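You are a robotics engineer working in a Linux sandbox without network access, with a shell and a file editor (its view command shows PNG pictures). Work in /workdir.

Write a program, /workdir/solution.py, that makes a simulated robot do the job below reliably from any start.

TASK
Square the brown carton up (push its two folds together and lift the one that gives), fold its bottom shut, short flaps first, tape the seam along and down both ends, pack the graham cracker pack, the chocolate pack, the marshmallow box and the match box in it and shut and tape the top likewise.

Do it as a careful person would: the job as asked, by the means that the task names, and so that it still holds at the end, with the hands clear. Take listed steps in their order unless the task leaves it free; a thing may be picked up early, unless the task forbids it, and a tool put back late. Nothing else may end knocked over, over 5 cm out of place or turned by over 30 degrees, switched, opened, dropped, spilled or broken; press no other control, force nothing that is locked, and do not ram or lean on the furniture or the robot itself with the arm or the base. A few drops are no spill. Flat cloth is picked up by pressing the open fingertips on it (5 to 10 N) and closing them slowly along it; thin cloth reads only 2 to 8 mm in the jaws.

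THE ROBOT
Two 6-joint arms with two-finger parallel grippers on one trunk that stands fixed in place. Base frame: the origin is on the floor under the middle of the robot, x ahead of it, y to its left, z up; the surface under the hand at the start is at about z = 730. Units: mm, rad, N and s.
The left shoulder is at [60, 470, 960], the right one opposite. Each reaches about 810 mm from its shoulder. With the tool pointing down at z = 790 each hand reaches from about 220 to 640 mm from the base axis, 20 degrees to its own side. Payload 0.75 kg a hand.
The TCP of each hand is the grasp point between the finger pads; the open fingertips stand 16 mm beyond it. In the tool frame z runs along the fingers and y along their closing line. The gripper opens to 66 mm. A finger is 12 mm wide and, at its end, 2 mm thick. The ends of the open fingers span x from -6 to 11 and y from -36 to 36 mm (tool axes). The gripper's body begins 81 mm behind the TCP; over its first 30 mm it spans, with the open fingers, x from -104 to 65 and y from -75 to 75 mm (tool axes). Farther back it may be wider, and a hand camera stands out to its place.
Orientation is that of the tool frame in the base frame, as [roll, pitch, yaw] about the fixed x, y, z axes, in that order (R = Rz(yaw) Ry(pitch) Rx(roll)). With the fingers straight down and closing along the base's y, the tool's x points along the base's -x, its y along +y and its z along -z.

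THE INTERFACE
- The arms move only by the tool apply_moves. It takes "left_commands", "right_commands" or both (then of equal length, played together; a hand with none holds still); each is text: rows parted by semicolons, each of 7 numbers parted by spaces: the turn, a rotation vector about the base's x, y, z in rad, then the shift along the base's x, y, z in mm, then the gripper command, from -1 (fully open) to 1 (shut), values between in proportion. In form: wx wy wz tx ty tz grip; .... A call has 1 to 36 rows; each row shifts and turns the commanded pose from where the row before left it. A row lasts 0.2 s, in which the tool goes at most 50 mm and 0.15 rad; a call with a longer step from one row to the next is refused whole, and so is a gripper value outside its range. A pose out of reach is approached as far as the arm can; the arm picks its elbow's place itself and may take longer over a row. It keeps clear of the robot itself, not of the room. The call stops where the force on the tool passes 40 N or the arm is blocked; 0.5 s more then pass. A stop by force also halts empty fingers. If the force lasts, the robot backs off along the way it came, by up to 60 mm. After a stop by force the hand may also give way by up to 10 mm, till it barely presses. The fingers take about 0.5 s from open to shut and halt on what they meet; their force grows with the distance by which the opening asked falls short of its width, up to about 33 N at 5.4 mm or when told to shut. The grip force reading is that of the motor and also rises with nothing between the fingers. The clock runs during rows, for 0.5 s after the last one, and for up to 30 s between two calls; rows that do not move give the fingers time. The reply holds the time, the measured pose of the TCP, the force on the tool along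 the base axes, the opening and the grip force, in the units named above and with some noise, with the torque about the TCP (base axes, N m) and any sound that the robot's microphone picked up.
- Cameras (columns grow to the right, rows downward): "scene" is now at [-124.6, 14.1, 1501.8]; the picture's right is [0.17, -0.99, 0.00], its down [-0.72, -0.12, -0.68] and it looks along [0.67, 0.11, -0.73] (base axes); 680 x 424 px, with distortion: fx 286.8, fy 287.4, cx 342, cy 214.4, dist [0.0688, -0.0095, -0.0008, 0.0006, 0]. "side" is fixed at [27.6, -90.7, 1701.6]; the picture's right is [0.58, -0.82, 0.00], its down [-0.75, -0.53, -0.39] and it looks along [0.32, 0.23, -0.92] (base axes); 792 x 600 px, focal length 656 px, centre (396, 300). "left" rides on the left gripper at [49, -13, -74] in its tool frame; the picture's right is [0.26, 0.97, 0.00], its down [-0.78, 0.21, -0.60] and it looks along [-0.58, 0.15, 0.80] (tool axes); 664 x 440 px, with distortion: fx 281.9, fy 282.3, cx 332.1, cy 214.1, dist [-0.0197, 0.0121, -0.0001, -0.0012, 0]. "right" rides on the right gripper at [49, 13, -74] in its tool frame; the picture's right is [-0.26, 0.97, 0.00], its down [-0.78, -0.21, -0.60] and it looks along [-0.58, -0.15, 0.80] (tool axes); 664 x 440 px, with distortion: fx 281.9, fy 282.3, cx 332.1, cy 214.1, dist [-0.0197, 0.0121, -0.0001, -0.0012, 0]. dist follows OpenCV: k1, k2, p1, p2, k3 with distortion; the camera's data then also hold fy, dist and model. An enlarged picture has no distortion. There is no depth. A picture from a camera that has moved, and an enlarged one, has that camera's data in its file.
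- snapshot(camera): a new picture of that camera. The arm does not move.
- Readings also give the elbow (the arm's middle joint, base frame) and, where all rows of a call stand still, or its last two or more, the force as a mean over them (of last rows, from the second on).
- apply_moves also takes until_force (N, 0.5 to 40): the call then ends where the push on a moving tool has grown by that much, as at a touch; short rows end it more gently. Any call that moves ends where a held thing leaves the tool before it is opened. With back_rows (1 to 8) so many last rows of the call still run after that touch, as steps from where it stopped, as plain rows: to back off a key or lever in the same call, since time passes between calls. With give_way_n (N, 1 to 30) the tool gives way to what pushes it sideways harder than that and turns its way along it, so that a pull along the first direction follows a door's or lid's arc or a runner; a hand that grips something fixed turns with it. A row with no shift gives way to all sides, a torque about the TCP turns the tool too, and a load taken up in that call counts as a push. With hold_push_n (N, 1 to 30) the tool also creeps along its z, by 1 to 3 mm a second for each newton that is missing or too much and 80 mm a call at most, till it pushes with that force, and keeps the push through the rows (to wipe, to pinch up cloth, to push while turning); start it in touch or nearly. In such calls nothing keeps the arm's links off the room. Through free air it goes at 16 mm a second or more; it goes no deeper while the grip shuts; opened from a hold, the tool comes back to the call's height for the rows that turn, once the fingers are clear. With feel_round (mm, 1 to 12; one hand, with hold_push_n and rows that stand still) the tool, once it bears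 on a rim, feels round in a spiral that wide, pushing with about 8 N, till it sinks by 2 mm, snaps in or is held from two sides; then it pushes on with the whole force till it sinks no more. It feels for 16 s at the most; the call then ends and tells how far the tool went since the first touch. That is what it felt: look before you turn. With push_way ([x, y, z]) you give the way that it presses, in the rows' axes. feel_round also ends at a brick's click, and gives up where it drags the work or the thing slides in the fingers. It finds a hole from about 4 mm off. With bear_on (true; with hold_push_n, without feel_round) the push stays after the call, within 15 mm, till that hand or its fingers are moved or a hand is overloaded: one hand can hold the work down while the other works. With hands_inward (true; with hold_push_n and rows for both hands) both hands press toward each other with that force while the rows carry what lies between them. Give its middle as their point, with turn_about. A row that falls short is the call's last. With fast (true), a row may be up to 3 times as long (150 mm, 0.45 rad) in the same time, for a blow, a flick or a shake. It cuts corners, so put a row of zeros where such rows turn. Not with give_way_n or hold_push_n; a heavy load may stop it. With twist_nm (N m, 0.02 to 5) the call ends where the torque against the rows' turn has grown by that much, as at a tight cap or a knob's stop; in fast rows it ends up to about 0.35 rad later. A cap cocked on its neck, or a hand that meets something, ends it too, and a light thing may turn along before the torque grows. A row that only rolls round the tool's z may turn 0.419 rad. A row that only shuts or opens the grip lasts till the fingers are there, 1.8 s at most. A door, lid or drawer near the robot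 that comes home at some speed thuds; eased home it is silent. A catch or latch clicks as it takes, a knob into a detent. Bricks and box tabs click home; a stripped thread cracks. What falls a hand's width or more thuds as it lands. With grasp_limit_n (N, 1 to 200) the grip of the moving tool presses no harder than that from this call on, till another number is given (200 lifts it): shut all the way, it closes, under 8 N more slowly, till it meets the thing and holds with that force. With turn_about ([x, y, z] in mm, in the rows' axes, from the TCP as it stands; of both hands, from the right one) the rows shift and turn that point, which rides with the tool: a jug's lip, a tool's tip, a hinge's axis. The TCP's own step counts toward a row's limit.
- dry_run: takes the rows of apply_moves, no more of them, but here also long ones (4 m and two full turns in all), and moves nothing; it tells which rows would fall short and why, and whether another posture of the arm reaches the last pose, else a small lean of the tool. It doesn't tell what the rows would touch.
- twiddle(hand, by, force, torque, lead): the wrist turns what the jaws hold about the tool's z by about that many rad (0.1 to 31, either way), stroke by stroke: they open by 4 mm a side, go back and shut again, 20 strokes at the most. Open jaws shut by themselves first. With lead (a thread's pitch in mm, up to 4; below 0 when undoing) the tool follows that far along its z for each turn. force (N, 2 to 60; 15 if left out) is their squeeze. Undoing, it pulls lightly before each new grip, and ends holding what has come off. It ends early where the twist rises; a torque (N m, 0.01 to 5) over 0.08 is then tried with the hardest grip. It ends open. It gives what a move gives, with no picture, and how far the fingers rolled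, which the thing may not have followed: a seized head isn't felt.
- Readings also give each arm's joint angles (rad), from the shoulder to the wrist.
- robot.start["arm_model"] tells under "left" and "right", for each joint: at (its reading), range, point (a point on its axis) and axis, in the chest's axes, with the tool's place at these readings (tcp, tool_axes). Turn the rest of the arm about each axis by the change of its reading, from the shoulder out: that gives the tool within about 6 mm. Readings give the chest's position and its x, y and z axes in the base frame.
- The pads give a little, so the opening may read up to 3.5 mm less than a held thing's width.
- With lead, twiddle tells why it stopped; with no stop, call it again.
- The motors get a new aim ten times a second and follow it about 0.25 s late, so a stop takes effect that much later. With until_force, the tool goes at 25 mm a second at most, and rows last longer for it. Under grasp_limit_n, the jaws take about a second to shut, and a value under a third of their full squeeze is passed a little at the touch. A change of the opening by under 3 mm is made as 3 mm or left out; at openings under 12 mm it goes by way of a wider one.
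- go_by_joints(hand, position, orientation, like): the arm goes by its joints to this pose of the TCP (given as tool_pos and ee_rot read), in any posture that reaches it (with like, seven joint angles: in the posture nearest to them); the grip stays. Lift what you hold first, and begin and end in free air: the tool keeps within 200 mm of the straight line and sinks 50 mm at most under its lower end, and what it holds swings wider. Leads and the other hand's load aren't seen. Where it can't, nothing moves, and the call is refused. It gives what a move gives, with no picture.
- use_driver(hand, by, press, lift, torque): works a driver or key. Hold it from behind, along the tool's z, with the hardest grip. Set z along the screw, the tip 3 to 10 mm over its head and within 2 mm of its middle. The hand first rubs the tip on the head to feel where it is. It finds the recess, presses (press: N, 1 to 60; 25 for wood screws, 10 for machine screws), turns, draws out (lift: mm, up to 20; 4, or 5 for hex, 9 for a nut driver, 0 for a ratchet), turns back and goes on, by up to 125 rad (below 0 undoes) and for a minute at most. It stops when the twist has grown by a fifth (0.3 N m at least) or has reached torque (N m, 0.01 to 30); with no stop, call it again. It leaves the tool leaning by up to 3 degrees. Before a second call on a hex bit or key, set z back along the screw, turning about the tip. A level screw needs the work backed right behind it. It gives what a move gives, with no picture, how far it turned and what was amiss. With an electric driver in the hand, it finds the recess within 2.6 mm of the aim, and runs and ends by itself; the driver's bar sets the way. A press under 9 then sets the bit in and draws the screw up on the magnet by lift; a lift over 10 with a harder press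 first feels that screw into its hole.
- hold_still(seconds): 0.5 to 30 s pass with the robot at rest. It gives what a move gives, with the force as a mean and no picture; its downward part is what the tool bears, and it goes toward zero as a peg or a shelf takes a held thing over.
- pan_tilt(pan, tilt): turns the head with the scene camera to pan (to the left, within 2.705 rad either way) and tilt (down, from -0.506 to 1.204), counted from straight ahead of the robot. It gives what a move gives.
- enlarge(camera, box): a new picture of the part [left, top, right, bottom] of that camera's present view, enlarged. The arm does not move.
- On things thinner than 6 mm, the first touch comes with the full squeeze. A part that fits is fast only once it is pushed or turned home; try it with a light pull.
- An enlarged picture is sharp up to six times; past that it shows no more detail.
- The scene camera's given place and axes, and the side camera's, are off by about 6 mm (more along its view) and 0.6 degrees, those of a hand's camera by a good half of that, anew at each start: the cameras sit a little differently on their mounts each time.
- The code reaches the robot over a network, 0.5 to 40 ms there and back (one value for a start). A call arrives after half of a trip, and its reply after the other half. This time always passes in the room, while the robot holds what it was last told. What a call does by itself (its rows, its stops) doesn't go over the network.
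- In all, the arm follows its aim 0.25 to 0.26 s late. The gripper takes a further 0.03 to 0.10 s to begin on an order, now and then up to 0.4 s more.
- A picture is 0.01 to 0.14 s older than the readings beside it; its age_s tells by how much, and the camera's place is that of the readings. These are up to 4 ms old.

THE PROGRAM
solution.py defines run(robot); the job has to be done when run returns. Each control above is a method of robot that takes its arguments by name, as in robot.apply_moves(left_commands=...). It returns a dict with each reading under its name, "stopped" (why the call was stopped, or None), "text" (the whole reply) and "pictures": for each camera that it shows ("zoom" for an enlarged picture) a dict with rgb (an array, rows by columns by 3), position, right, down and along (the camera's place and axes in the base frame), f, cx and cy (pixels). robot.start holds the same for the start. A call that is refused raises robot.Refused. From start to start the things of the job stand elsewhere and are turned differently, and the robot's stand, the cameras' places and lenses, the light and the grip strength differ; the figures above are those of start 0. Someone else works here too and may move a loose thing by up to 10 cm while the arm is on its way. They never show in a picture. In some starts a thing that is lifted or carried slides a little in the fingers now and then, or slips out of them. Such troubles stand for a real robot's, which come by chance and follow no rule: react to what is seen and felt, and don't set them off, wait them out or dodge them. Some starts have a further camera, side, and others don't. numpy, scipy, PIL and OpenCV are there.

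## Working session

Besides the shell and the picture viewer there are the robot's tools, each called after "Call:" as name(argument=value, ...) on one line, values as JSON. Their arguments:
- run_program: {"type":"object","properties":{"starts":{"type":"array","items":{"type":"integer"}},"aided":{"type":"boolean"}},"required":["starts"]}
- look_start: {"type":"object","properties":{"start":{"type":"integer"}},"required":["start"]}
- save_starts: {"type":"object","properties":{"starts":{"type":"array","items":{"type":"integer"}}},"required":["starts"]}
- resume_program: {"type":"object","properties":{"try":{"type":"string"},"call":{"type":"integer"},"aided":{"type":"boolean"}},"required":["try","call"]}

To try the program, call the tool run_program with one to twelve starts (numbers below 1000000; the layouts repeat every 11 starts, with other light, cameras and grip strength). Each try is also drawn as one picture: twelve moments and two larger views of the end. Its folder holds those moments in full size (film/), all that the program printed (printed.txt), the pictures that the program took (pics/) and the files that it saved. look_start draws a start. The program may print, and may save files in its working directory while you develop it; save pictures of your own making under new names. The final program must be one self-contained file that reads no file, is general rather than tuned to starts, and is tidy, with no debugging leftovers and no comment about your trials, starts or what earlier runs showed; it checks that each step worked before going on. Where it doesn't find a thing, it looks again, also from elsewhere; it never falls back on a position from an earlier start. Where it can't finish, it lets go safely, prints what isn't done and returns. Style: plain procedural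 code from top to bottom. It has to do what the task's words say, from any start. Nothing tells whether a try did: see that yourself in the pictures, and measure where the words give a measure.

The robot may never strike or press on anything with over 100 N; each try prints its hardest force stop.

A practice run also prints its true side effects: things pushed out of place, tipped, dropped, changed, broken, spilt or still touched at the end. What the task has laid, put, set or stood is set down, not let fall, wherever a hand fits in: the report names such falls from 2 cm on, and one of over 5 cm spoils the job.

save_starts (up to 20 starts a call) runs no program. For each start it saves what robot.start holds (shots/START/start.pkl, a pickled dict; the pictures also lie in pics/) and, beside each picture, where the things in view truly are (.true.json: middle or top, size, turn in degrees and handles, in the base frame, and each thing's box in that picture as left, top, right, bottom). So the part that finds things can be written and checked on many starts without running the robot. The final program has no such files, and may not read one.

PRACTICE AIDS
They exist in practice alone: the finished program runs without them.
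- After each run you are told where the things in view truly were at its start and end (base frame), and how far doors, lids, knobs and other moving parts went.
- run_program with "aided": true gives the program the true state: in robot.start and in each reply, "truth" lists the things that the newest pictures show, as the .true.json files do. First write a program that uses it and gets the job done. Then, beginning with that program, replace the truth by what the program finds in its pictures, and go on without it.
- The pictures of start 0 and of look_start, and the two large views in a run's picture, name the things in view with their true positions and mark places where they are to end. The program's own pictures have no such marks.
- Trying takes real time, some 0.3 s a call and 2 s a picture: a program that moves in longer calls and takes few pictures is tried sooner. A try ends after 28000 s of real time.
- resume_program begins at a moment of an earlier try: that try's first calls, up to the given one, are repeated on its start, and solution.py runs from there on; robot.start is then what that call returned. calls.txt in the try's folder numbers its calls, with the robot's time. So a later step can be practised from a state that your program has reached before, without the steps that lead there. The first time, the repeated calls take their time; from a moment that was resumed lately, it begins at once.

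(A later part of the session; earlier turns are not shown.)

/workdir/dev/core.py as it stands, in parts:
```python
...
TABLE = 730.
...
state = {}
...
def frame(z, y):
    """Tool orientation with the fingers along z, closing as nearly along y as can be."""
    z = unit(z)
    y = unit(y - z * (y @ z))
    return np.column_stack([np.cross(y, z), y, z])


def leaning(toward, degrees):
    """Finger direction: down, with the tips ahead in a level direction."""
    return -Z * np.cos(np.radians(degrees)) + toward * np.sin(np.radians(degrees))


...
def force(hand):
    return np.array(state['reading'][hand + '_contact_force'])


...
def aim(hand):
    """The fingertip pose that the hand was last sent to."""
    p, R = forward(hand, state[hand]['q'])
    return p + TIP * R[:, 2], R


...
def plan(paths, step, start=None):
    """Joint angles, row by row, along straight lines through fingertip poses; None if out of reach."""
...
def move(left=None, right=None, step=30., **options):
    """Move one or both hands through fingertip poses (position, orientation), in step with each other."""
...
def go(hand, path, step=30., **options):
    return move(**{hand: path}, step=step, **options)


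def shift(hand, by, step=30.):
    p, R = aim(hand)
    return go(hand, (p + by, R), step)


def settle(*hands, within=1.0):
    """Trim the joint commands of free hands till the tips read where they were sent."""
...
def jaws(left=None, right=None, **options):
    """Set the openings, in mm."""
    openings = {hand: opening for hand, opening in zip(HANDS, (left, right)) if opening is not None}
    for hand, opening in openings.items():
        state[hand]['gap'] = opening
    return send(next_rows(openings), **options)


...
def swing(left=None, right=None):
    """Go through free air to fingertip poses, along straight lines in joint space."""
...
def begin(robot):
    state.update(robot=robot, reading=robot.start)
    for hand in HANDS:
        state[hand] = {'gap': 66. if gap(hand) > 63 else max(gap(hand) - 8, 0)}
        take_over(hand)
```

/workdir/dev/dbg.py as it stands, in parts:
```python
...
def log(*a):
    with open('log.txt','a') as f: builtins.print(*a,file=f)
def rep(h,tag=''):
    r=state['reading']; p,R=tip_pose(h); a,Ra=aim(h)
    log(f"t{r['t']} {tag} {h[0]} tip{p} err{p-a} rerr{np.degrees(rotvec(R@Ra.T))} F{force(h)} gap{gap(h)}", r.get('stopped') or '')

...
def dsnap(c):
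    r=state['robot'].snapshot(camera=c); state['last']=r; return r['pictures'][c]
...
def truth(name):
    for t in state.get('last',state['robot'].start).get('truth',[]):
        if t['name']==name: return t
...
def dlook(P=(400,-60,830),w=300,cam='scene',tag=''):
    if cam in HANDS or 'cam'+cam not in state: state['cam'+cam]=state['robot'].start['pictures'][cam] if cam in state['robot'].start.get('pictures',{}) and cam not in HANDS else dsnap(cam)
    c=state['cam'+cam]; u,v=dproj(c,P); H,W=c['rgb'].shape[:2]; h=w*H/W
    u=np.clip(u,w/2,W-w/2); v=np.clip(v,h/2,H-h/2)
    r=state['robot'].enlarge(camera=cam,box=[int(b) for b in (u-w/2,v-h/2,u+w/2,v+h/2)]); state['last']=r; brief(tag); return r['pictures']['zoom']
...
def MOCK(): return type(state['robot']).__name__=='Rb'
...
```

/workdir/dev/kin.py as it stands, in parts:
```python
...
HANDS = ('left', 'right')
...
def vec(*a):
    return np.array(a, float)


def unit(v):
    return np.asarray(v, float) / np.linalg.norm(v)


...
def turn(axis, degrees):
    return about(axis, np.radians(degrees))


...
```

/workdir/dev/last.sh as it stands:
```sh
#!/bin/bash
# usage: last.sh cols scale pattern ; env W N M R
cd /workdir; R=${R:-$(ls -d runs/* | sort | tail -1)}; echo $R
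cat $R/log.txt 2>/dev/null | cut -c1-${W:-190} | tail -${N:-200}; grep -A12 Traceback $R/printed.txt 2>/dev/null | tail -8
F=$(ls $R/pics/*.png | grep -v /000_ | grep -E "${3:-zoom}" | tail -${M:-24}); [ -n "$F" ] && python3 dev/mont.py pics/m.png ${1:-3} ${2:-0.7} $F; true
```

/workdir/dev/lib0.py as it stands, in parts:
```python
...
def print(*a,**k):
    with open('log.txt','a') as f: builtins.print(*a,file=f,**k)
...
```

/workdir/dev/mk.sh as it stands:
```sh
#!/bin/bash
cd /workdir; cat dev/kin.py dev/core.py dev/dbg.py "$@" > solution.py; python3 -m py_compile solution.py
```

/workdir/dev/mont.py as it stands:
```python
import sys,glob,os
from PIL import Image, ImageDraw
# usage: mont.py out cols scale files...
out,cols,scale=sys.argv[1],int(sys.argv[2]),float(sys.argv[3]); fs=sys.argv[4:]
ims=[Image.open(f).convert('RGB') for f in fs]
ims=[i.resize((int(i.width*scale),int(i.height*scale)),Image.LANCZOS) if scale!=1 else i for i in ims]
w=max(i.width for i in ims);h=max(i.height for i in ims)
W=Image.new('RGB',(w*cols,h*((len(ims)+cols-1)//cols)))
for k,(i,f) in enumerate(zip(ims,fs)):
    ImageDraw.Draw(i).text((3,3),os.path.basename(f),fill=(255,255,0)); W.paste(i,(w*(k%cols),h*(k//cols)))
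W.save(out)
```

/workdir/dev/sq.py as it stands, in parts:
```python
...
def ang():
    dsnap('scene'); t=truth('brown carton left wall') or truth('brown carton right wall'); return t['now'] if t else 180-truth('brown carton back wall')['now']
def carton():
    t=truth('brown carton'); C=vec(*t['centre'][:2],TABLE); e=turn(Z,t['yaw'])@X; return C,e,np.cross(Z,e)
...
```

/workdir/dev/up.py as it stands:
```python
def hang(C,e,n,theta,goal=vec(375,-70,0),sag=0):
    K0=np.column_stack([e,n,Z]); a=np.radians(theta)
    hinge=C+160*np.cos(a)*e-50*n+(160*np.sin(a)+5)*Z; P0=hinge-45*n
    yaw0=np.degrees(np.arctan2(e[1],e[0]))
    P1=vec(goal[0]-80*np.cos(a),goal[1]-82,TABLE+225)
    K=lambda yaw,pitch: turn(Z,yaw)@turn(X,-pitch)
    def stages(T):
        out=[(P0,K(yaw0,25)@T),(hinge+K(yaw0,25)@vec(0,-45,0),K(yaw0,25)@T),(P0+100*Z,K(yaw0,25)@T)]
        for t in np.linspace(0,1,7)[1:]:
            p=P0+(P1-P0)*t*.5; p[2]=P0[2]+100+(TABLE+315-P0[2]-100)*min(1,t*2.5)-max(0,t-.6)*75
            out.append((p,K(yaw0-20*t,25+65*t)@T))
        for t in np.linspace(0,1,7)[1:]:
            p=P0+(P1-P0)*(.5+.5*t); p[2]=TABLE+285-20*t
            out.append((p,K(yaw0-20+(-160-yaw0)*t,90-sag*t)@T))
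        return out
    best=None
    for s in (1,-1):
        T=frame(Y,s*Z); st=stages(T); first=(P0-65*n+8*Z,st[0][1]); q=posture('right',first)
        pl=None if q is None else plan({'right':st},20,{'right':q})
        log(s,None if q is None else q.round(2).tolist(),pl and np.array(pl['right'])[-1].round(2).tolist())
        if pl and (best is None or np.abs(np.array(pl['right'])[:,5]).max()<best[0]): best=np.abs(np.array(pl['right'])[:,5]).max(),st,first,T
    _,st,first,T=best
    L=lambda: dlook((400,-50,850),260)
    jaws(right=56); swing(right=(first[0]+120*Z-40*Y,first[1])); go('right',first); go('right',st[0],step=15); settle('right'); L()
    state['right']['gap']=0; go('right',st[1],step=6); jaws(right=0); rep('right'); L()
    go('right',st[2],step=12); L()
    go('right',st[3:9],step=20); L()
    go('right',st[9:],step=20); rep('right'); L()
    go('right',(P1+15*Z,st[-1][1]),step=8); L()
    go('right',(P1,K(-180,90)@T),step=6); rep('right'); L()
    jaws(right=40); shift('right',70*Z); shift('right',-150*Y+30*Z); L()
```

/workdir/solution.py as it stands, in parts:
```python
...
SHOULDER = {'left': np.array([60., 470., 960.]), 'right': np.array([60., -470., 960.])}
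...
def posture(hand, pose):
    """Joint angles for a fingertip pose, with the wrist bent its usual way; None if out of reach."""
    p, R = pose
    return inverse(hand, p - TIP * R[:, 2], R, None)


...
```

View /workdir/pics/m.png

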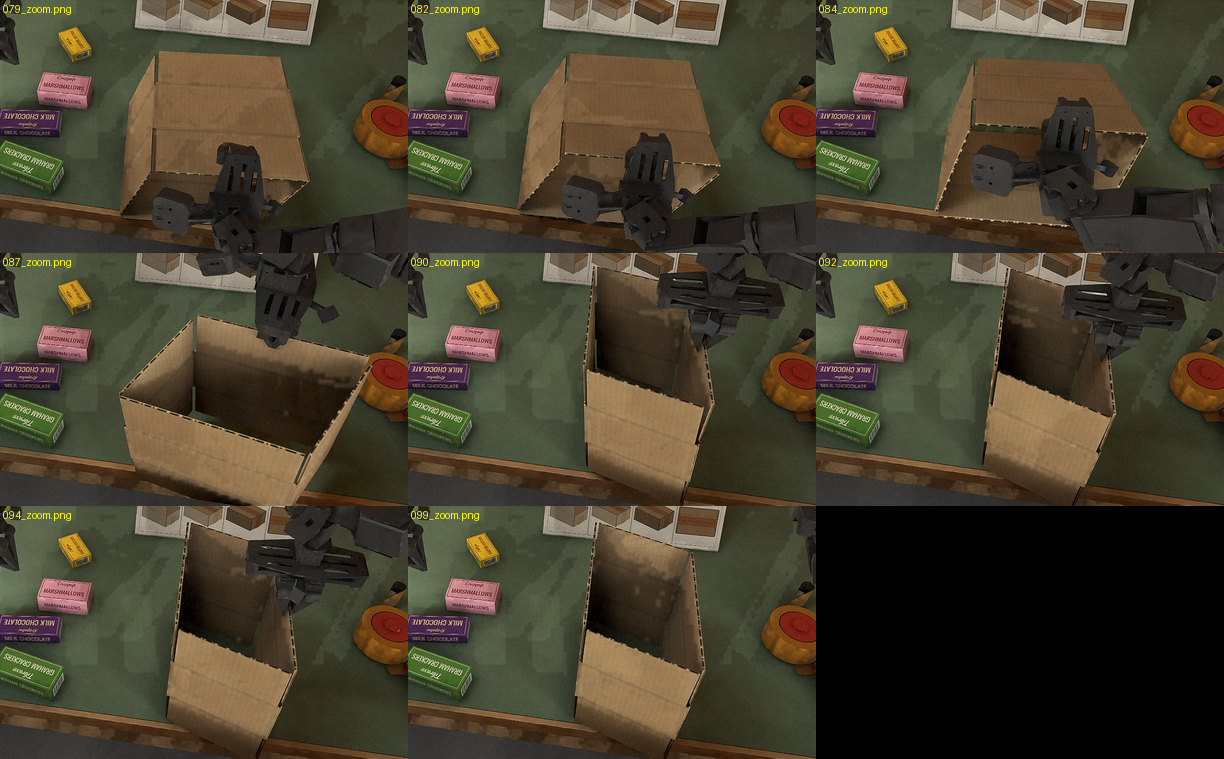

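```bash
cd /workdir
for r in 026 027 028 029; do echo $r; grep -nE "121|135|rest|77|away|contact" runs/${r}_start10/log.txt | grep -E " T |contact" | sed -E 's/ (f|b|l|r)(b|t)f=-?[0-9]+//g' | cut -c1-130; done; sed -n 1,22p runs/029_start10/log.txt | grep -v " T " | cut -c1-150
```

```text
026
027
1:   T side C[464, 6, 732] yaw-90 tilt0 gun[372, -135, 1025] yaw-15 tilt86 lw=2 bw=178
2:   T side C[464, 6, 732] yaw-90 tilt0 gun[372, -135, 1026] yaw-15 tilt86 lw=2 bw=178
028
6:contact [ 404.6 -282.4  741.6] 732.8159110507594
16:   T left away C[394, -59, 732] yaw-85 tilt0 bw=67 rw=113 lw=113
27:   T  C[392, 41, 771] yaw-88 tilt20 lw=45 rw=45 bw=135
29:   T  C[385, 22, 770] yaw-95 tilt20 rw=46 bw=134 lw=46
31:   T  C[357, 46, 779] yaw-83 tilt24 rw=28 bw=152 lw=28
029
2:contact [ 408.7 -281.2  740.5] 732.4748610280907
9:   T 77 C[399, -5, 734] yaw-86 tilt1 lw=78 bw=102 rw=78
10:   T left away C[395, -4, 732] yaw-84 tilt0 bw=103 rw=77 lw=77
12:   T 121 C[395, -4, 732] yaw-84 tilt0 bw=58 rw=122 lw=122
14:   T 135 C[397, -21, 732] yaw-85 tilt0 bw=45 rw=135 lw=135
15:   T rest C[396, -20, 732] yaw-85 tilt0 bw=106 lw=74 rw=74
contact [ 408.7 -281.2  740.5] 732.4748610280907
t41.0  r tip[ 413.8 -241.8  800.1] err[  7.1 -16.9  -2.7] rerr[-1.1 -0.5 -0.7] F[ -0.9 -17.5   0. ] gap66.2 
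t41.0  l tip[402.5 118.5 735.9] err[10.6  9.5  5.9] rerr[ 0.4 -0.3  0.6] F[4.6 7.8 4.3] gap0.0 
18.6
t42.6  l tip[402.7 122.8 737. ] err[10.9  7.9  4. ] rerr[ 0.1 -0.8  0.9] F[6.5 6.1 1.6] gap0.0 
t46.9  r tip[ 406.9 -128.5  905.2] err[ 3.7 -2.4  6.3] rerr[ 0.2 -0.4 -0.2] F[-5.1 -7.1 10.1] gap65.9 
t46.9  l tip[401.1 123.3 737.2] err[9.4 8.4 4.2] rerr[ 0.1 -0.6  1.1] F[ 3.5  5.5 -0.4] gap0.0 
t56.1  r tip[398.4  -8.  886.7] err[-0.8  4.1  5.8] rerr[ 0.5 -0.5  0.4] F[-3.7 -2.7  3.9] gap65.1 
t57.7  r tip[397.3   3.7 864.6] err[-1.6  5.8  8.8] rerr[1.1 0.  0.5] F[-4.4 -3.3  6.4] gap65.1 
left (np.float64(2.374081417970449), 1)
right (np.float64(2.2139966045799664), 1)
press -6.191815675316392 9.374514559569954
t74.6  l tip[387.9 106.1 832.8] err[ 2.5  4.9 -2.2] rerr[0.1 0.2 0.8] F[-4.6 15.1  2.3] gap0.0 
t74.6  r tip[ 412.1 -145.3  835.8] err[ 5.5 -4.3  0.8] rerr[ 0.2 -0.2 -0.9] F[ -3.5 -13.1   2.3] gap65.9 
lag -0.5 [ 2.7 -1.4 -3.8] [ 3.3  0.3 -4.2]grep: runs/026_start10/log.txt: No such file or directory
```

```bash
cd /workdir && sed -n 42,52p runs/029_start10/calls.txt | tr '\n' ';'; cat > dev/e13.py <<'E'
def run(robot):
    begin(robot); log(ang()); p,R=aim('right')
    for hold,step in ((1,5),(8,5),(8,25)):
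        go('right',(p+vec(0,4,-9),R),step=10); log('down',ang()); robot.hold_still(seconds=hold); log('held',ang()); rep('right')
        go('right',(p+70*Z,R),step=step); log(hold,step,'up',ang()); robot.hold_still(seconds=5); log('later',ang())
        if hold==1:
            go('right',(p+vec(0,0,130),R)); C,e,n=carton(); th=np.radians(ang())
        break
E
dev/mk.sh dev/sq.py dev/e13.py
```

```text
42 49.9 s apply_moves;43 52.2 s apply_moves;44 52.2 s enlarge;45 56.1 s apply_moves;46 56.2 s enlarge;47 57.7 s apply_moves;48 57.7 s enlarge;49 59.3 s apply_moves;50 59.3 s enlarge;51 61.8 s apply_moves;52 66.3 s apply_moves;
```

```bash
cd /workdir && cat > dev/e13.py <<'E'
def run(robot):
    begin(robot); log(ang()); p,R=aim('right')
    go('right',(p+vec(0,4,-9),R),step=10); log('down',ang()); robot.hold_still(seconds=8); log('held',ang()); rep('right')
    for dz in (10,20,30,40,50,60,90):
        go('right',(p+dz*Z,R),step=5); log(dz,ang(),force('right'))
    robot.hold_still(seconds=10); log('later',ang())
E
dev/mk.sh dev/sq.py dev/e13.py
```

```text
(no output)
```

Call:
resume_program(try="029_start10", call=48, aided=true)

```text
start 10: the program ran to its end; ended at 87 s after 23 calls; force stops 0; side effects: none; picture: runs/039_start10/film.png
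truly, at the start (base frame, mm): brown carton middle [460.0, 10.0, 732.0], turned -90.0 degrees; graham cracker pack middle [320.0, 268.0, 750.0], turned 77.0 degrees; brown carton inside top [415.0, 10.0, 813.0], turned -90.0 degrees; chocolate pack middle [426.0, 298.0, 743.0], turned 97.0 degrees; marshmallow box middle [516.0, 245.0, 751.0], turned -89.0 degrees; match box middle [670.0, 260.0, 743.0], turned 36.0 degrees; brown carton front bottom flap middle [369.0, 10.0, 732.0], turned to 0.0 degrees (shut 90.0, open 0.0); brown carton left bottom flap middle [373.0, 45.0, 738.0], turned to 0.0 degrees (shut 90.0, open 0.0); brown carton back bottom flap middle [369.0, -150.0, 741.0], turned to 0.0 degrees (shut 90.0, open 0.0); brown carton left wall middle [460.0, 45.0, 738.0], turned to 2.0 degrees (shut 90.0, open 0.0); brown carton back wall middle [460.0, -150.0, 741.0], turned to 178.0 degrees (shut 90.0, open 0.0); brown carton right bottom flap middle [373.0, -185.0, 735.0], turned to -0.0 degrees (shut 90.0, open 0.0); brown carton left top flap middle [547.0, 45.0, 738.0], turned to 0.0 degrees (shut 90.0, open 0.0); brown carton front top flap middle [551.0, 10.0, 732.0], turned to 0.0 degrees (shut 90.0, open 0.0); brown carton back top flap middle [551.0, -150.0, 741.0], turned to 0.0 degrees (shut 90.0, open 0.0)
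truly, at the end (base frame, mm): brown carton middle [396.0, -8.0, 732.0], turned -86.0 degrees; graham cracker pack middle [320.0, 268.0, 750.0], turned 77.0 degrees; brown carton inside top [352.0, -11.0, 813.0], turned -86.0 degrees; chocolate pack middle [426.0, 298.0, 743.0], turned 97.0 degrees; marshmallow box middle [516.0, 245.0, 751.0], turned -89.0 degrees; match box middle [670.0, 260.0, 743.0], turned 36.0 degrees; brown carton back wall middle [396.0, -1.0, 895.0], turned to 87.5 degrees (shut 90.0, open 0.0); brown carton back top flap middle [487.0, 4.0, 895.0], turned to 0.0 degrees (shut 90.0, open 0.0); brown carton back bottom flap middle [305.0, -7.0, 895.0], turned to 0.0 degrees (shut 90.0, open 0.0); brown carton left wall middle [389.0, 112.0, 814.0], turned to 92.5 degrees (shut 90.0, open 0.0); brown carton right wall middle [403.0, -121.0, 814.0], turned to 92.5 degrees (shut 90.0, open 0.0); brown carton left top flap middle [476.0, 117.0, 814.0], turned to 0.0 degrees (shut 90.0, open 0.0); brown carton left bottom flap middle [301.0, 106.0, 814.0], turned to 0.0 degrees (shut 90.0, open 0.0); brown carton right top flap middle [491.0, -116.0, 814.0], turned to -0.0 degrees (shut 90.0, open 0.0); brown carton right bottom flap middle [316.0, -127.0, 814.0], turned to -0.0 degrees (shut 90.0, open 0.0); brown carton front top flap middle [487.0, -3.0, 732.0], turned to 0.0 degrees (shut 90.0, open 0.0)
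truly, parts that move: brown carton front bottom flap turns from 90 (shut) to 0 (open) degrees: 0 at the start, 0 to 0 on the way, 0 at the end; brown carton left bottom flap turns from 90 (shut) to 0 (open) degrees: 0 at the start, 0 to 0 on the way, 0 at the end; brown carton back bottom flap turns from 90 (shut) to 0 (open) degrees: 0 at the start, 0 to 0 on the way, 0 at the end; brown carton left wall turns from 90 (shut) to 0 (open) degrees: 2 at the start, 2 to 135 on the way, 92.5 at the end; brown carton back wall turns from 90 (shut) to 0 (open) degrees: 178 at the start, 45 to 178 on the way, 87.5 at the end; brown carton right bottom flap turns from 90 (shut) to 0 (open) degrees: -0 at the start, -0 to -0 on the way, -0 at the end; brown carton left top flap turns from 90 (shut) to 0 (open) degrees: 0 at the start, 0 to 0 on the way, 0 at the end; brown carton front top flap turns from 90 (shut) to 0 (open) degrees: 0 at the start, 0 to 0 on the way, 0 at the end
```

```bash
cd /workdir && dev/last.sh 3 0.6
```

```text
runs/039_start10
135.0
down 135.0
held 135.0
t60.0  r tip[398.8   9.3 865. ] err[1.5 1.8 9.5] rerr[ 0.7 -0.4  0.1] F[-5.8 -8.2  9.3] gap65.9 
10 129.3 [ 1.9  0.4 -2.9]
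20 125.4 [-0.9 -1.  -3.2]
30 118.5 [-1.4 -0.8 -2.7]
40 110.4 [-0.5 -1.4 -3. ]
50 97.0 [-1.  -0.2 -3.7]
60 92.8 [-1.6  0.2 -2.9]
90 92.5 [ 0.2 -0.2 -3.1]
later 92.5
```

```bash
cd /workdir
tail -2 runs/039_start10/calls.txt; python3 - <<'E'
import json
for t in json.load(open(sorted(__import__('glob').glob('/workdir/runs/038_start10/pics/*.json'))[-1])).items(): print(str(t)[:200])
E
ls runs/038_start10/pics | tail -4
```

```text
70 86.9 s hold_still
71 86.9 s snapshot
('position', [-121.3, 14.4, 1502.6])
('right', [0.1658, -0.9862, 0.0])
('down', [-0.7012, -0.1179, -0.7031])
('along', [0.6934, 0.1166, -0.7111])
('f', 800.3)
('cx', 200.8)
('cy', 115.7)
('age_s', 0.054)
094_zoom.json
094_zoom.png
099_zoom.json
099_zoom.png
```

```bash
cd /workdir && python3 - <<'E'
s=open('dev/up.py').read()
s=s.replace("goal=vec(375,-70,0),sag=0)","goal=vec(375,-70,0),skew=35,sag=0)")
s=s.replace("P1=vec(goal[0]-80*np.cos(a),goal[1]-82,TABLE+225)","P1=vec(*goal[:2],TABLE+232)+turn(Z,-skew)@vec(-80*np.cos(a),-82,0)")
s=s.replace("(-160-yaw0)*t","(-160-skew-yaw0)*t").replace("K(-180,90)","K(-180-skew,90)")
s=s.replace("L=lambda: dlook((400,-50,850),260)","L=lambda: None")
open('dev/up.py','w').write(s)
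E
cat > dev/fold.py <<'E'
def box_now():
    dsnap('scene'); t=truth('brown carton inside')
    if MOCK(): return vec(375,-70,TABLE),turn(Z,-35)@X
    s=turn(Z,t['yaw'])@X
    return vec(*t['top'][:2],TABLE),s*np.sign(s[0])
def push_frame(u,lean,cam_down=True):
    R=frame(leaning(u,lean),np.cross(Z,u))
    return R if (R[2,0]<0)==cam_down else R@np.diag([-1,-1,1])
def short_arc(B,s,hz,phi,r=55,off=0,lean=48):
    a=np.radians(phi); out={}
    for h,u in (('right',-s),('left',s)):
        d=np.sin(a)*u+np.cos(a)*Z; nrm=-np.cos(a)*u+np.sin(a)*Z; R=push_frame(u,lean)
        out[h]=(B-113*u+hz*Z+r*d+(2+off+5.5*abs(R[:,0]@nrm))*nrm,R)
    return out
def many(poses): return {h:[p[h] for p in poses] for h in HANDS}
E
cat > dev/e14.py <<'E'
def run(robot):
    begin(robot); th=ang() if not MOCK() else 90; C,e,n=carton(); log(th)
    if MOCK(): C=vec(396,-20,730)
    hang(C,e,n,th)
    B,s=box_now(); log(B,s); L=lambda tag='': dlook((400,-70,900),240,tag=tag); A=lambda *a,**k: short_arc(B,s,178,*a,**k)
    jaws(0,0); swing(**{h:(p+90*Z,R) for h,(p,R) in A(0,off=35).items()}); move(**A(0,off=12)); settle(*HANDS); L()
    for ph in (15,30,50,70,90,105,118):
        move(**many([A(ph-7),A(ph)]),step=8); rep('left',ph); rep('right'); L()
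    for hold in (0.5,10,30):
        robot.hold_still(seconds=hold)
        move(**many([A(ph) for ph in (100,80,60,40,25)]),step=15); L('held %g'%hold)
        if hold<30: move(**many([A(ph) for ph in (40,60,80,100,118)]),step=12)
E
dev/mk.sh dev/sq.py dev/up.py dev/fold.py dev/e14.py && python3 -W ignore dev/mock.py 10 v | cut -c1-200 | grep -v ' T ' | head -8
```

```text
Traceback (most recent call last):
  File "/workdir/dev/mock.py", line 27, in <module>
    rb=Rb(); G['run'](rb); print('mock ok',rb.n,'calls',rb.r['t'],'s')
             ~~~~~~~~^^^^
  File "solution.py", line 442, in run
    jaws(0,0); swing(**{h:(p+90*Z,R) for h,(p,R) in A(0,off=35).items()}); move(**A(0,off=12)); settle(*HANDS); L()
               ~~~~~^^^^^^^^^^^^^^^^^^^^^^^^^^^^^^^^^^^^^^^^^^^^^^^^^^^^^
  File "solution.py", line 270, in swing
    raise Trouble('a pose is out of reach')
Trouble: a pose is out of reach
```

```bash
cd /workdir && cat > /tmp/s.py <<'E'
G={}; exec(open('solution.py').read(),G); globals().update(G)
for lean in (48,38):
  for d in (0,20,35,45,60,90):
    s=turn(Z,-d)@X; out=[]
    for cx,cy in ((340,-60),(340,-120),(375,-70),(375,-130),(420,-100),(375,0)):
        m={h:999 for h in HANDS}
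        for hz in (178,100):
          for ph,off in ((0,15),(45,0),(90,0),(118,0)):
            for h,(p,R) in short_arc(vec(cx,cy,730),s,hz,ph,off=off,lean=lean).items():
                w=p-216*R[:,2]-SHOULDER[h]; m[h]=min(m[h],603-np.linalg.norm(w))
                if m[h]>0 and posture(h,(p,R)) is None: m[h]=-1
        out.append('%4d/%4d'%(m['left'],m['right']))
    print(lean,d,*out,sep=' | ')
E
python3 -W ignore /tmp/s.py
```

```text
48 | 0 |   -1/-117 |   -5/ -85 |   41/-140 |  -16/-110 |    4/-162 |  108/-180
48 | 20 |   -1/ -50 |   -1/ -24 |  114/ -76 |   57/ -51 |   74/-103 |  181/-109
48 | 35 |  174/  10 |  117/  31 |  155/ -16 |   99/   2 |  112/ -47 |  219/ -46
48 | 45 |  195/  54 |  139/  73 |  173/  26 |  119/  43 |  129/  -5 |  235/   0
48 | 60 |  209/ 125 |  156/ 141 |   -1/  96 |  133/ 110 |  136/  62 |  241/  72
48 | 90 |  172/ 247 |  127/ 272 |  142/ 223 |   98/ 245 |   90/ 196 |  188/ 188
38 | 0 |   45/-102 |  -12/ -69 |   30/-124 |  -26/ -93 |   -7/-145 |   95/-165
38 | 20 |  110/ -40 |   54/ -12 |   94/ -64 |   37/ -39 |   52/ -90 |  157/ -99
38 | 35 |  147/  15 |   91/  39 |  127/ -10 |   72/  11 |   84/ -38 |  190/ -41
38 | 45 |  164/  56 |  109/  77 |  142/  29 |   89/  49 |   97/   0 |  203/   0
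38 | 60 |  176/ 120 |  123/ 139 |  151/  93 |  100/ 109 |  104/  61 |  207/  66
38 | 90 |  146/ 223 |  100/ 251 |  116/ 201 |   72/ 226 |   65/ 177 |  164/ 164
```

```bash
cd /workdir && sed -i 's/skew=35/skew=45/' dev/up.py && sed -i 's/turn(Z,-35)/turn(Z,-45)/' dev/fold.py && sed -i 's/(p+90\*Z,R) for h,(p,R) in A(0,off=35)/(p+50*Z,R) for h,(p,R) in A(0,off=14)/' dev/e14.py && dev/mk.sh dev/sq.py dev/up.py dev/fold.py dev/e14.py && python3 -W ignore dev/mock.py 10 v | cut -c1-200 | grep -v ' T ' | head -4
```

```text
mock ok 29 calls 58.1 s
90
1 [1.61, 0.58, 1.65, -1.19, 1.34, -2.51] None
-1 [1.61, 0.58, 1.65, -1.19, 1.34, 0.63] [0.93, 0.24, 1.42, 0.0, 1.48, 1.71]
```

Call:
resume_program(try="039_start10", call=71, aided=true)

```text
start 10: the program crashed; ended at 124 s after 22 calls; force stops 0; side effects: none; picture: runs/040_start10/film.png
truly, at the start (base frame, mm): brown carton middle [460.0, 10.0, 732.0], turned -90.0 degrees; graham cracker pack middle [320.0, 268.0, 750.0], turned 77.0 degrees; brown carton inside top [415.0, 10.0, 813.0], turned -90.0 degrees; chocolate pack middle [426.0, 298.0, 743.0], turned 97.0 degrees; marshmallow box middle [516.0, 245.0, 751.0], turned -89.0 degrees; match box middle [670.0, 260.0, 743.0], turned 36.0 degrees; brown carton front bottom flap middle [369.0, 10.0, 732.0], turned to 0.0 degrees (shut 90.0, open 0.0); brown carton left bottom flap middle [373.0, 45.0, 738.0], turned to 0.0 degrees (shut 90.0, open 0.0); brown carton back bottom flap middle [369.0, -150.0, 741.0], turned to 0.0 degrees (shut 90.0, open 0.0); brown carton left wall middle [460.0, 45.0, 738.0], turned to 2.0 degrees (shut 90.0, open 0.0); brown carton back wall middle [460.0, -150.0, 741.0], turned to 178.0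 degrees (shut 90.0, open 0.0); brown carton right bottom flap middle [373.0, -185.0, 735.0], turned to -0.0 degrees (shut 90.0, open 0.0); brown carton left top flap middle [547.0, 45.0, 738.0], turned to 0.0 degrees (shut 90.0, open 0.0); brown carton front top flap middle [551.0, 10.0, 732.0], turned to 0.0 degrees (shut 90.0, open 0.0); brown carton back top flap middle [551.0, -150.0, 741.0], turned to 0.0 degrees (shut 90.0, open 0.0)
truly, at the end (base frame, mm): brown carton middle [216.0, -57.0, 855.0], turned -108.0 degrees; graham cracker pack middle [320.0, 268.0, 750.0], turned 77.0 degrees; brown carton inside top [291.0, -82.0, 904.0], turned -108.0 degrees; chocolate pack middle [426.0, 298.0, 743.0], turned 97.0 degrees; marshmallow box middle [516.0, 245.0, 751.0], turned -89.0 degrees; match box middle [670.0, 260.0, 743.0], turned 36.0 degrees; brown carton back bottom flap middle [344.0, -150.0, 955.0], turned to 0.3 degrees (shut 90.0, open 0.0); brown carton right bottom flap middle [241.0, -215.0, 944.0], turned to 0.0 degrees (shut 90.0, open 0.0); brown carton right wall middle [246.0, -215.0, 857.0], turned to 72.7 degrees (shut 90.0, open 0.0); brown carton back wall middle [350.0, -151.0, 863.0], turned to 107.3 degrees (shut 90.0, open 0.0); brown carton left bottom flap middle [314.0, 7.0, 949.0], turned to 0.0 degrees (shut 90.0, open 0.0); brown carton front bottom flap middle [211.0, -57.0, 946.0], turned to 0.5 degrees (shut 90.0, open 0.0); brown carton left wall middle [320.0, 7.0, 861.0], turned to 72.7 degrees (shut 90.0, open 0.0); brown carton left top flap middle [325.0, 6.0, 774.0], turned to 1.0 degrees (shut 90.0, open 0.0); brown carton right top flap middle [252.0, -215.0, 770.0], turned to 0.2 degrees (shut 90.0, open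 0.0); brown carton back top flap middle [355.0, -151.0, 772.0], turned to 0.9 degrees (shut 90.0, open 0.0)
truly, parts that move: brown carton front bottom flap turns from 90 (shut) to 0 (open) degrees: 0 at the start, 0 to 0.5 on the way, 0.5 at the end; brown carton left bottom flap turns from 90 (shut) to 0 (open) degrees: 0 at the start, 0 to 0 on the way, 0 at the end; brown carton back bottom flap turns from 90 (shut) to 0 (open) degrees: 0 at the start, -13.2 to 0.3 on the way, 0.3 at the end; brown carton left wall turns from 90 (shut) to 0 (open) degrees: 2 at the start, 2 to 135 on the way, 72.7 at the end; brown carton back wall turns from 90 (shut) to 0 (open) degrees: 178 at the start, 45 to 178 on the way, 107.3 at the end; brown carton right bottom flap turns from 90 (shut) to 0 (open) degrees: -0 at the start, -0 to -0 on the way, 0 at the end; brown carton left top flap turns from 90 (shut) to 0 (open) degrees: 0 at the start, 0 to 2.7 on the way, 1 at the end; brown carton front top flap turns from 90 (shut) to 0 (open) degrees: 0 at the start, 0 to 0 on the way, 0 at the end
Traceback (most recent call last):
  File "solution.py", line 442, in run
    jaws(0,0); swing(**{h:(p+50*Z,R) for h,(p,R) in A(0,off=14).items()}); move(**A(0,off=12)); settle(*HANDS); L()
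               ~~~~~^^^^^^^^^^^^^^^^^^^^^^^^^^^^^^^^^^^^^^^^^^^^^^^^^^^^^
  File "solution.py", line 270, in swing
    raise Trouble('a pose is out of reach')
<run_path>.Trouble: a pose is out of reach
```

```bash
cd /workdir && W=150 dev/last.sh 4 0.5
```

```text
runs/040_start10
92.5
1 [1.61, 0.56, 1.68, -1.24, 1.28, -2.52] None
-1 [1.61, 0.56, 1.68, -1.24, 1.28, 0.62] [0.92, 0.24, 1.42, 0.0, 1.48, 1.7]
t100.5  r tip[306.1  -8.1 915.7] err[ 1.1 -0.7  1.8] rerr[ 0.1 -0.1 -0.5] F[ 1.2 -0.1 -1.9] gap3.8 
   STOP stopped in row 18 (right hand): the arm was blocked; the commanded pose is now the measured one []
t112.6  r tip[ 324. -105. 1012.] err[ 0. -0.  0.] rerr[-0. -0. -0.] F[-0.9 -5.2 -1.5] gap17.0 
   STOP stopped in row 9 (right hand): the arm was blocked; the commanded pose is now the measured one []
   STOP stopped in row 12 (right hand): the arm was blocked; the commanded pose is now the measured one []
t119.1  r tip[ 327.1 -115.8 1006.1] err[-0. -0.  0.] rerr[-0. -0. -0.] F[-1.7 -4.7 -0.1] gap15.4 
[291. -82. 730.] [ 0.3  1.  -0. ]
  File "solution.py", line 442, in run
    jaws(0,0); swing(**{h:(p+50*Z,R) for h,(p,R) in A(0,off=14).items()}); move(**A(0,off=12)); settle(*HANDS); L()
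               ~~~~~^^^^^^^^^^^^^^^^^^^^^^^^^^^^^^^^^^^^^^^^^^^^^^^^^^^^^
  File "solution.py", line 270, in swing
    raise Trouble('a pose is out of reach')
<run_path>.Trouble: a pose is out of reach
```

View /workdir/pics/m.png

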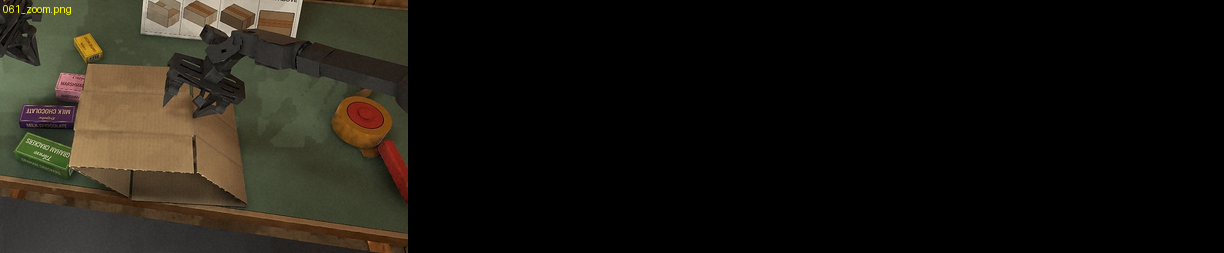

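```bash
cd /workdir && cat > dev/up.py <<'E'
def hang(C,e,n,theta,goal=vec(375,-70,0),skew=45):
    a=np.radians(theta); g=vec(80*np.cos(a),-95,80*np.sin(a)+2)
    c0=C+80*np.cos(a)*e+(80*np.sin(a)+3)*Z; P0=c0+turn(Z,np.degrees(np.arctan2(e[1],e[0])))@g; hinge=P0+45*n
    yaw0=np.degrees(np.arctan2(e[1],e[0])); yaw1=-180-skew
    K=lambda yaw,pitch: turn(Z,yaw)@turn(X,-pitch)
    def at(t,yaw,pitch,clear,T):
        c=c0+(goal-c0)*t; p=np.radians(pitch); c[2]=TABLE+131*np.sin(p)+82*np.cos(p)+clear
        return c+K(yaw,pitch)@g,K(yaw,pitch)@T
    def stages(T):
        out=[(P0,K(yaw0,25)@T),(hinge+K(yaw0,25)@vec(0,-45,0),K(yaw0,25)@T),at(0,yaw0,25,30,T)]
        for t in np.linspace(0,1,7)[1:]: out.append(at(t,yaw0+(-135-yaw0)*t*t,25+65*t,35,T))
        for t in np.linspace(0,1,7)[1:]: out.append(at(1,-135+(yaw1+135)*t,90,35-10*t,T))
        return out
    best=None
    for s in (1,-1):
        T=frame(Y,s*Z); st=stages(T); first=(P0-65*n+8*Z,st[0][1]); q=posture('right',first)
        pl=None if q is None else plan({'right':st},20,{'right':q})
        if pl and (best is None or np.abs(np.array(pl['right'])[:,5]).max()<best[0]): best=np.abs(np.array(pl['right'])[:,5]).max(),st,first,T
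    _,st,first,T=best
    jaws(right=56); swing(right=(first[0]+120*Z-40*Y,first[1])); go('right',first); go('right',st[0],step=15); settle('right')
    state['right']['gap']=0; go('right',st[1],step=6); jaws(right=0); rep('right')
    go('right',st[2],step=12)
    go('right',st[3:],step=20); rep('right')
    go('right',at(1,yaw1,90,2,T),step=6); rep('right')
    jaws(right=40); shift('right',70*Z); shift('right',-150*Y+30*Z)
E
cat > dev/last.sh <<'E'
#!/bin/bash
# usage: last.sh cols scale pattern ; env W N M R A(=first picture number)
cd /workdir; R=${R:-$(ls -d runs/* | sort | tail -1)}; echo $R
cat $R/log.txt 2>/dev/null | cut -c1-${W:-170} | tail -${N:-200}
F=$(ls $R/pics/*.png 2>/dev/null | grep -v /000_ | awk -F/ -v a=${A:-0} '{split($NF,x,"_"); if (x[1]+0>=a) print}' | grep -E "${3:-zoom}" | tail -${M:-24}); [ -n "$F" ] && python3 dev/mont.py pics/m.png ${1:-3} ${2:-0.7} $F; true
E
dev/mk.sh dev/sq.py dev/up.py dev/fold.py dev/e14.py && python3 -W ignore dev/mock.py 10 v | cut -c1-200 | grep -v ' T ' | head -4
```

```text
mock ok 28 calls 57.2 s
90
t10.2  r tip[305.2 -20.  914. ] err[0. 0. 0.] rerr[-0.  0.  0.] F[-0.3 -0.2 -0.1] gap0 
t25.1  r tip[ 317. -128.  981.] err[ 0. -0.  0.] rerr[-0. -0.  0.] F[-0.3 -0.2 -0.1] gap0 
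```

Call:
resume_program(try="039_start10", call=71, aided=true)

```text
start 10: the program ran to its end; ended at 196 s after 51 calls; force stops 0; side effects: none; picture: runs/041_start10/film.png
truly, at the start (base frame, mm): brown carton middle [460.0, 10.0, 732.0], turned -90.0 degrees; graham cracker pack middle [320.0, 268.0, 750.0], turned 77.0 degrees; brown carton inside top [415.0, 10.0, 813.0], turned -90.0 degrees; chocolate pack middle [426.0, 298.0, 743.0], turned 97.0 degrees; marshmallow box middle [516.0, 245.0, 751.0], turned -89.0 degrees; match box middle [670.0, 260.0, 743.0], turned 36.0 degrees; brown carton front bottom flap middle [369.0, 10.0, 732.0], turned to 0.0 degrees (shut 90.0, open 0.0); brown carton left bottom flap middle [373.0, 45.0, 738.0], turned to 0.0 degrees (shut 90.0, open 0.0); brown carton back bottom flap middle [369.0, -150.0, 741.0], turned to 0.0 degrees (shut 90.0, open 0.0); brown carton left wall middle [460.0, 45.0, 738.0], turned to 2.0 degrees (shut 90.0, open 0.0); brown carton back wall middle [460.0, -150.0, 741.0], turned to 178.0 degrees (shut 90.0, open 0.0); brown carton right bottom flap middle [373.0, -185.0, 735.0], turned to -0.0 degrees (shut 90.0, open 0.0); brown carton left top flap middle [547.0, 45.0, 738.0], turned to 0.0 degrees (shut 90.0, open 0.0); brown carton front top flap middle [551.0, 10.0, 732.0], turned to 0.0 degrees (shut 90.0, open 0.0); brown carton back top flap middle [551.0, -150.0, 741.0], turned to 0.0 degrees (shut 90.0, open 0.0)
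truly, at the end (base frame, mm): brown carton middle [429.0, -2.0, 861.0], turned 135.0 degrees; graham cracker pack middle [320.0, 268.0, 750.0], turned 77.0 degrees; brown carton inside top [372.0, -60.0, 906.0], turned 135.0 degrees; chocolate pack middle [426.0, 298.0, 743.0], turned 97.0 degrees; marshmallow box middle [516.0, 245.0, 751.0], turned -89.0 degrees; match box middle [670.0, 260.0, 743.0], turned 36.0 degrees; brown carton left bottom flap middle [426.0, -114.0, 921.0], turned to 71.3 degrees (shut 90.0, open 0.0); brown carton right bottom flap middle [314.0, -4.0, 922.0], turned to 69.6 degrees (shut 90.0, open 0.0); brown carton left wall middle [453.0, -142.0, 861.0], turned to 89.0 degrees (shut 90.0, open 0.0); brown carton right wall middle [288.0, 23.0, 861.0], turned to 89.0 degrees (shut 90.0, open 0.0); brown carton back bottom flap middle [312.0, -117.0, 953.0], turned to -0.8 degrees (shut 90.0, open 0.0); brown carton front bottom flap middle [429.0, -2.0, 953.0], turned to 0.3 degrees (shut 90.0, open 0.0); brown carton back wall middle [312.0, -117.0, 861.0], turned to 91.0 degrees (shut 90.0, open 0.0); brown carton left top flap middle [453.0, -142.0, 774.0], turned to 0.0 degrees (shut 90.0, open 0.0); brown carton right top flap middle [288.0, 23.0, 774.0], turned to -0.0 degrees (shut 90.0, open 0.0); brown carton front top flap middle [429.0, -2.0, 770.0], turned to 0.4 degrees (shut 90.0, open 0.0)
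truly, parts that move: brown carton front bottom flap turns from 90 (shut) to 0 (open) degrees: 0 at the start, 0 to 0.3 on the way, 0.3 at the end; brown carton left bottom flap turns from 90 (shut) to 0 (open) degrees: 0 at the start, 0 to 118.9 on the way, 71.3 at the end; brown carton back bottom flap turns from 90 (shut) to 0 (open) degrees: 0 at the start, -13 to 0 on the way, -0.8 at the end; brown carton left wall turns from 90 (shut) to 0 (open) degrees: 2 at the start, 2 to 92.5 on the way, 89 at the end; brown carton back wall turns from 90 (shut) to 0 (open) degrees: 178 at the start, 87.5 to 178 on the way, 91 at the end; brown carton right bottom flap turns from 90 (shut) to 0 (open) degrees: -0 at the start, -0 to 116.4 on the way, 69.6 at the end; brown carton left top flap turns from 90 (shut) to 0 (open) degrees: 0 at the start, 0 to 0 on the way, 0 at the end; brown carton front top flap turns from 90 (shut) to 0 (open) degrees: 0 at the start, 0 to 3.3 on the way, 0.4 at the end
```

```bash
cd /workdir && A=72 W=150 dev/last.sh 4 0.5
```

```text
runs/041_start10
92.5
t100.5  r tip[306.   -8.2 916.1] err[ 1.  -0.8  2.2] rerr[ 0.1 -0.1 -0.4] F[-0.1  1.5 -2. ] gap3.8 
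t115.6  r tip[ 318.6 -129.9  978.1] err[-0.9  0.5 -2.9] rerr[-0.1  0.6 -0. ] F[ 5.   5.  -0.3] gap2.7 
t116.9  r tip[ 318.  -125.   966.7] err[-1.5  5.4  8.7] rerr[ 0.9 -0.3  0.1] F[ 1.1  3.5 20.1] gap2.7 
[371. -57. 730.] [ 0.7 -0.7 -0. ]
   T  C[429, 0, 861] yaw135 tilt90 lbf=0 rbf=-0 lw=89 rw=89 bbf=-1 fbf=0 bw=91 ltf=0 rtf=-0 ftf=1
t133.9 15 l tip[298.8  15.3 963.7] err[ 0.7 -0.6  1.4] rerr[0.  0.  0.1] F[-4.9  7.2  0.7] gap0.0 
t133.9  r tip[ 449.6 -137.1  964.7] err[ 5.7 -7.2  2.4] rerr[ 0.1 -0.6 -0.8] F[12.  -0.7  1.7] gap0.0 
   T  C[431, -2, 861] yaw135 tilt90 lbf=14 rbf=19 lw=89 rw=89 bbf=-1 fbf=0 bw=91 ltf=0 rtf=-0 ftf=1
t135.1 30 l tip[307.9   4.6 958.6] err[-0.7 -0.8  1.4] rerr[-0.1  0.   0.1] F[-3.4  7.9  1.8] gap0.0 
t135.1  r tip[ 439.8 -126.4  959.4] err[ 6.5 -7.   2.2] rerr[-0.1 -0.6 -0.9] F[12.6 -0.6  1.6] gap0.0 
   T  C[430, -2, 861] yaw135 tilt90 lbf=31 rbf=33 lw=89 rw=89 bbf=-1 fbf=0 bw=91 ltf=0 rtf=-0 ftf=1
t136.3 50 l tip[318.9  -6.2 946.3] err[-0.7 -0.5  0.9] rerr[0.1 0.2 0.2] F[-5.3  8.   2.3] gap0.0 
t136.3  r tip[ 430.  -116.5  948.7] err[ 7.7 -8.1  3.3] rerr[-0.2 -1.  -1.1] F[11.2 -0.1  3.2] gap0.0 
   T  C[430, -2, 861] yaw135 tilt90 lbf=51 rbf=53 lw=89 rw=89 bbf=-1 fbf=0 bw=91 ltf=0 rtf=-0 btf=-1
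t137.5 70 l tip[326.5 -13.9 935.4] err[-0.  -1.4  4.3] rerr[-0.1 -0.   0. ] F[-4.7  6.8  4.3] gap0.0 
t137.5  r tip[ 422.3 -107.8  935.5] err[ 6.9 -6.3  4.4] rerr[ 0.3 -0.9 -0.5] F[ 3.9 -3.3  5.3] gap0.0 
   T  C[430, -2, 861] yaw135 tilt90 lbf=73 rbf=69 lw=89 rw=89 bbf=-1 fbf=0 bw=91 ltf=0 rtf=-0 ftf=1
t138.7 90 l tip[331.8 -18.3 918.6] err[ 1.8 -2.3  4.5] rerr[-0.4 -0.2  0.1] F[0.3 0.7 5.3] gap0.0 
t138.7  r tip[412.3 -96.7 917.2] err[0.3 1.4 3.1] rerr[ 0.8 -0.2  0.1] F[1.2 0.8 5.3] gap0.0 
   T  C[430, -2, 861] yaw135 tilt90 lbf=96 rbf=87 lw=89 rw=89 bbf=-1 fbf=0 bw=91 ltf=0 rtf=-0 ftf=1
t139.6 105 l tip[332.3 -17.  904.3] err[ 2.4 -1.   3.9] rerr[-0.5 -0.2  0.3] F[ 0.3 -1.5  4.4] gap0.0 
t139.6  r tip[411.4 -96.1 903.5] err[-0.7  2.   3.1] rerr[ 0.8 -0.1  0.3] F[0.3 1.2 4.1] gap0.0 
   T  C[430, -2, 861] yaw135 tilt90 lbf=108 rbf=101 lw=89 rw=89 bbf=-1 fbf=0 bw=91 ltf=0 rtf=-0 ftf=1
t140.5 118 l tip[329.5 -16.2 892.1] err[ 1.6 -2.3  3.4] rerr[-0.3 -0.3  0. ] F[ 0.9 -1.8  4.1] gap0.0 
t140.5  r tip[412.6 -98.5 892.3] err[-1.5  1.6  3.6] rerr[0.5 0.1 0.2] F[1.8 3.  9. ] gap0.0 
   T  C[430, -2, 861] yaw135 tilt90 lbf=118 rbf=112 lw=89 rw=89 bw=91 bbf=-1 fbf=0 ltf=0 rtf=-0 ftf=1
   T held 0.5 C[430, -2, 861] yaw135 tilt90 lbf=64 rbf=60 lw=89 rw=89 bbf=-1 fbf=0 bw=91 ltf=0 rtf=-0 ftf=1
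   T held 10 C[430, -2, 861] yaw135 tilt90 lbf=71 rbf=70 lw=89 rw=89 bbf=-1 fbf=0 bw=91 ltf=0 rtf=-0 ftf=0
   T held 30 C[429, -2, 861] yaw135 tilt90 lbf=71 rbf=70 lw=89 rw=89 bbf=-1 fbf=0 bw=91 ltf=0 rtf=-0 ftf=0
```

View /workdir/pics/m.png

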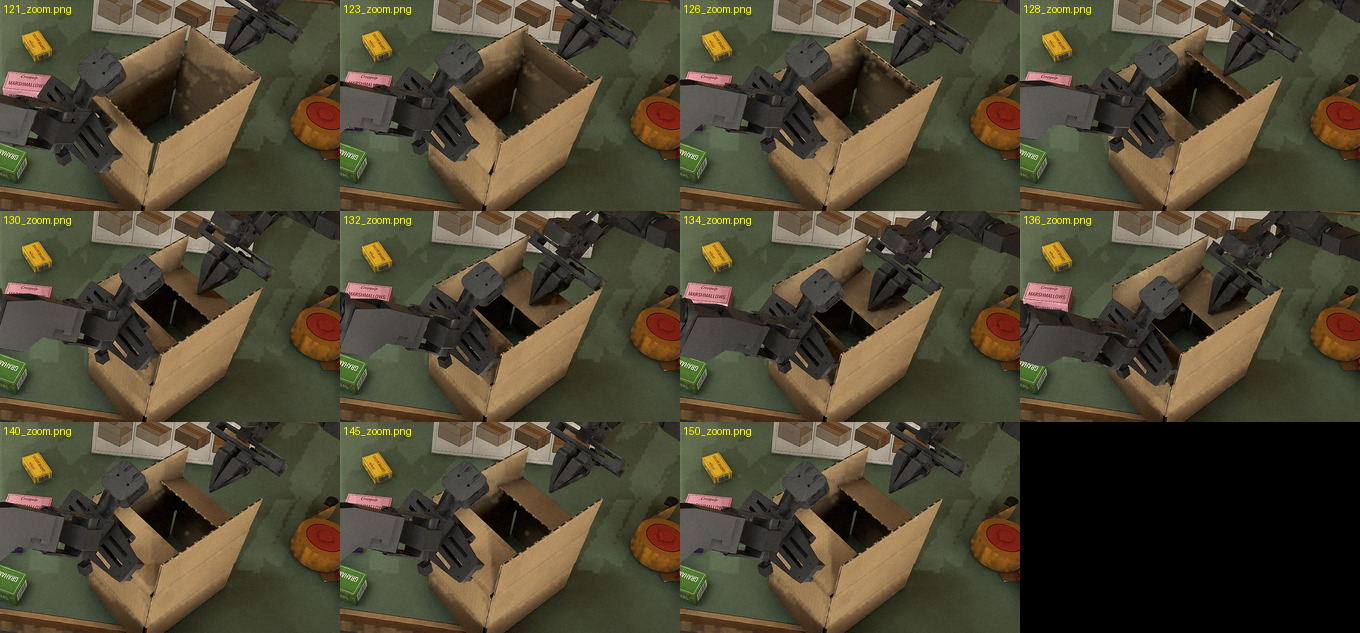

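```bash
cd /workdir
tail -1 runs/041_start10/calls.txt
cat >> dev/fold.py <<'E'
def side_frame(toward,lean,cam_down=True):
    return push_frame(unit(toward),lean,cam_down)
def support(R,nrm): return 5.5*abs(R[:,0]@nrm)+2*abs(R[:,1]@nrm)
def long_arc(B,s,hz,phi,RR,r=62,off=0,along=(0,0)):
    w=np.cross(Z,s); a=np.radians(phi); out={}
    for (h,u),al in zip((('left',-w),('right',w)),along):
        d=np.sin(a)*u+np.cos(a)*Z; nrm=-np.cos(a)*u+np.sin(a)*Z; R=RR[h]
        out[h]=(B+al*s-81.5*u+hz*Z+r*d+(2+off+support(R,nrm))*nrm,R)
    return out
E
cat > dev/e15.py <<'E'
def run(robot):
    begin(robot); B,s=box_now(); log(B,s); w=np.cross(Z,s); L=lambda tag='': dlook((400,-70,900),240,tag=tag)
    if not MOCK(): move(**{h:(aim(h)[0]+70*Z,aim(h)[1]) for h in HANDS})
    RR={'left':side_frame(-w-0.7*s*-1,45),'right':side_frame(w,45)}
    A=lambda *a,**k: long_arc(B,s,182,*a,RR,**k)
    swing(**{h:(p+70*Z,R) for h,(p,R) in A(0,off=18).items()}); move(**A(0,off=14)); settle(*HANDS); L()
    for ph in (10,20,30,45,60,75,90,97):
        move(**many([A(ph-5),A(ph)]),step=6); rep('left',ph); rep('right'); L()
    robot.hold_still(seconds=10)
    move(**many([A(ph) for ph in (80,60,40,25)]),step=15); L('held')
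E
dev/mk.sh dev/sq.py dev/up.py dev/fold.py dev/e15.py && python3 -W ignore dev/mock.py 10 v | cut -c1-200 | grep -v ' T ' | head -2
```

```text
122 195.5 s enlarge
mock ok 11 calls 15.5 s
[375. -70. 730.] [ 0.7 -0.7  0. ]
```

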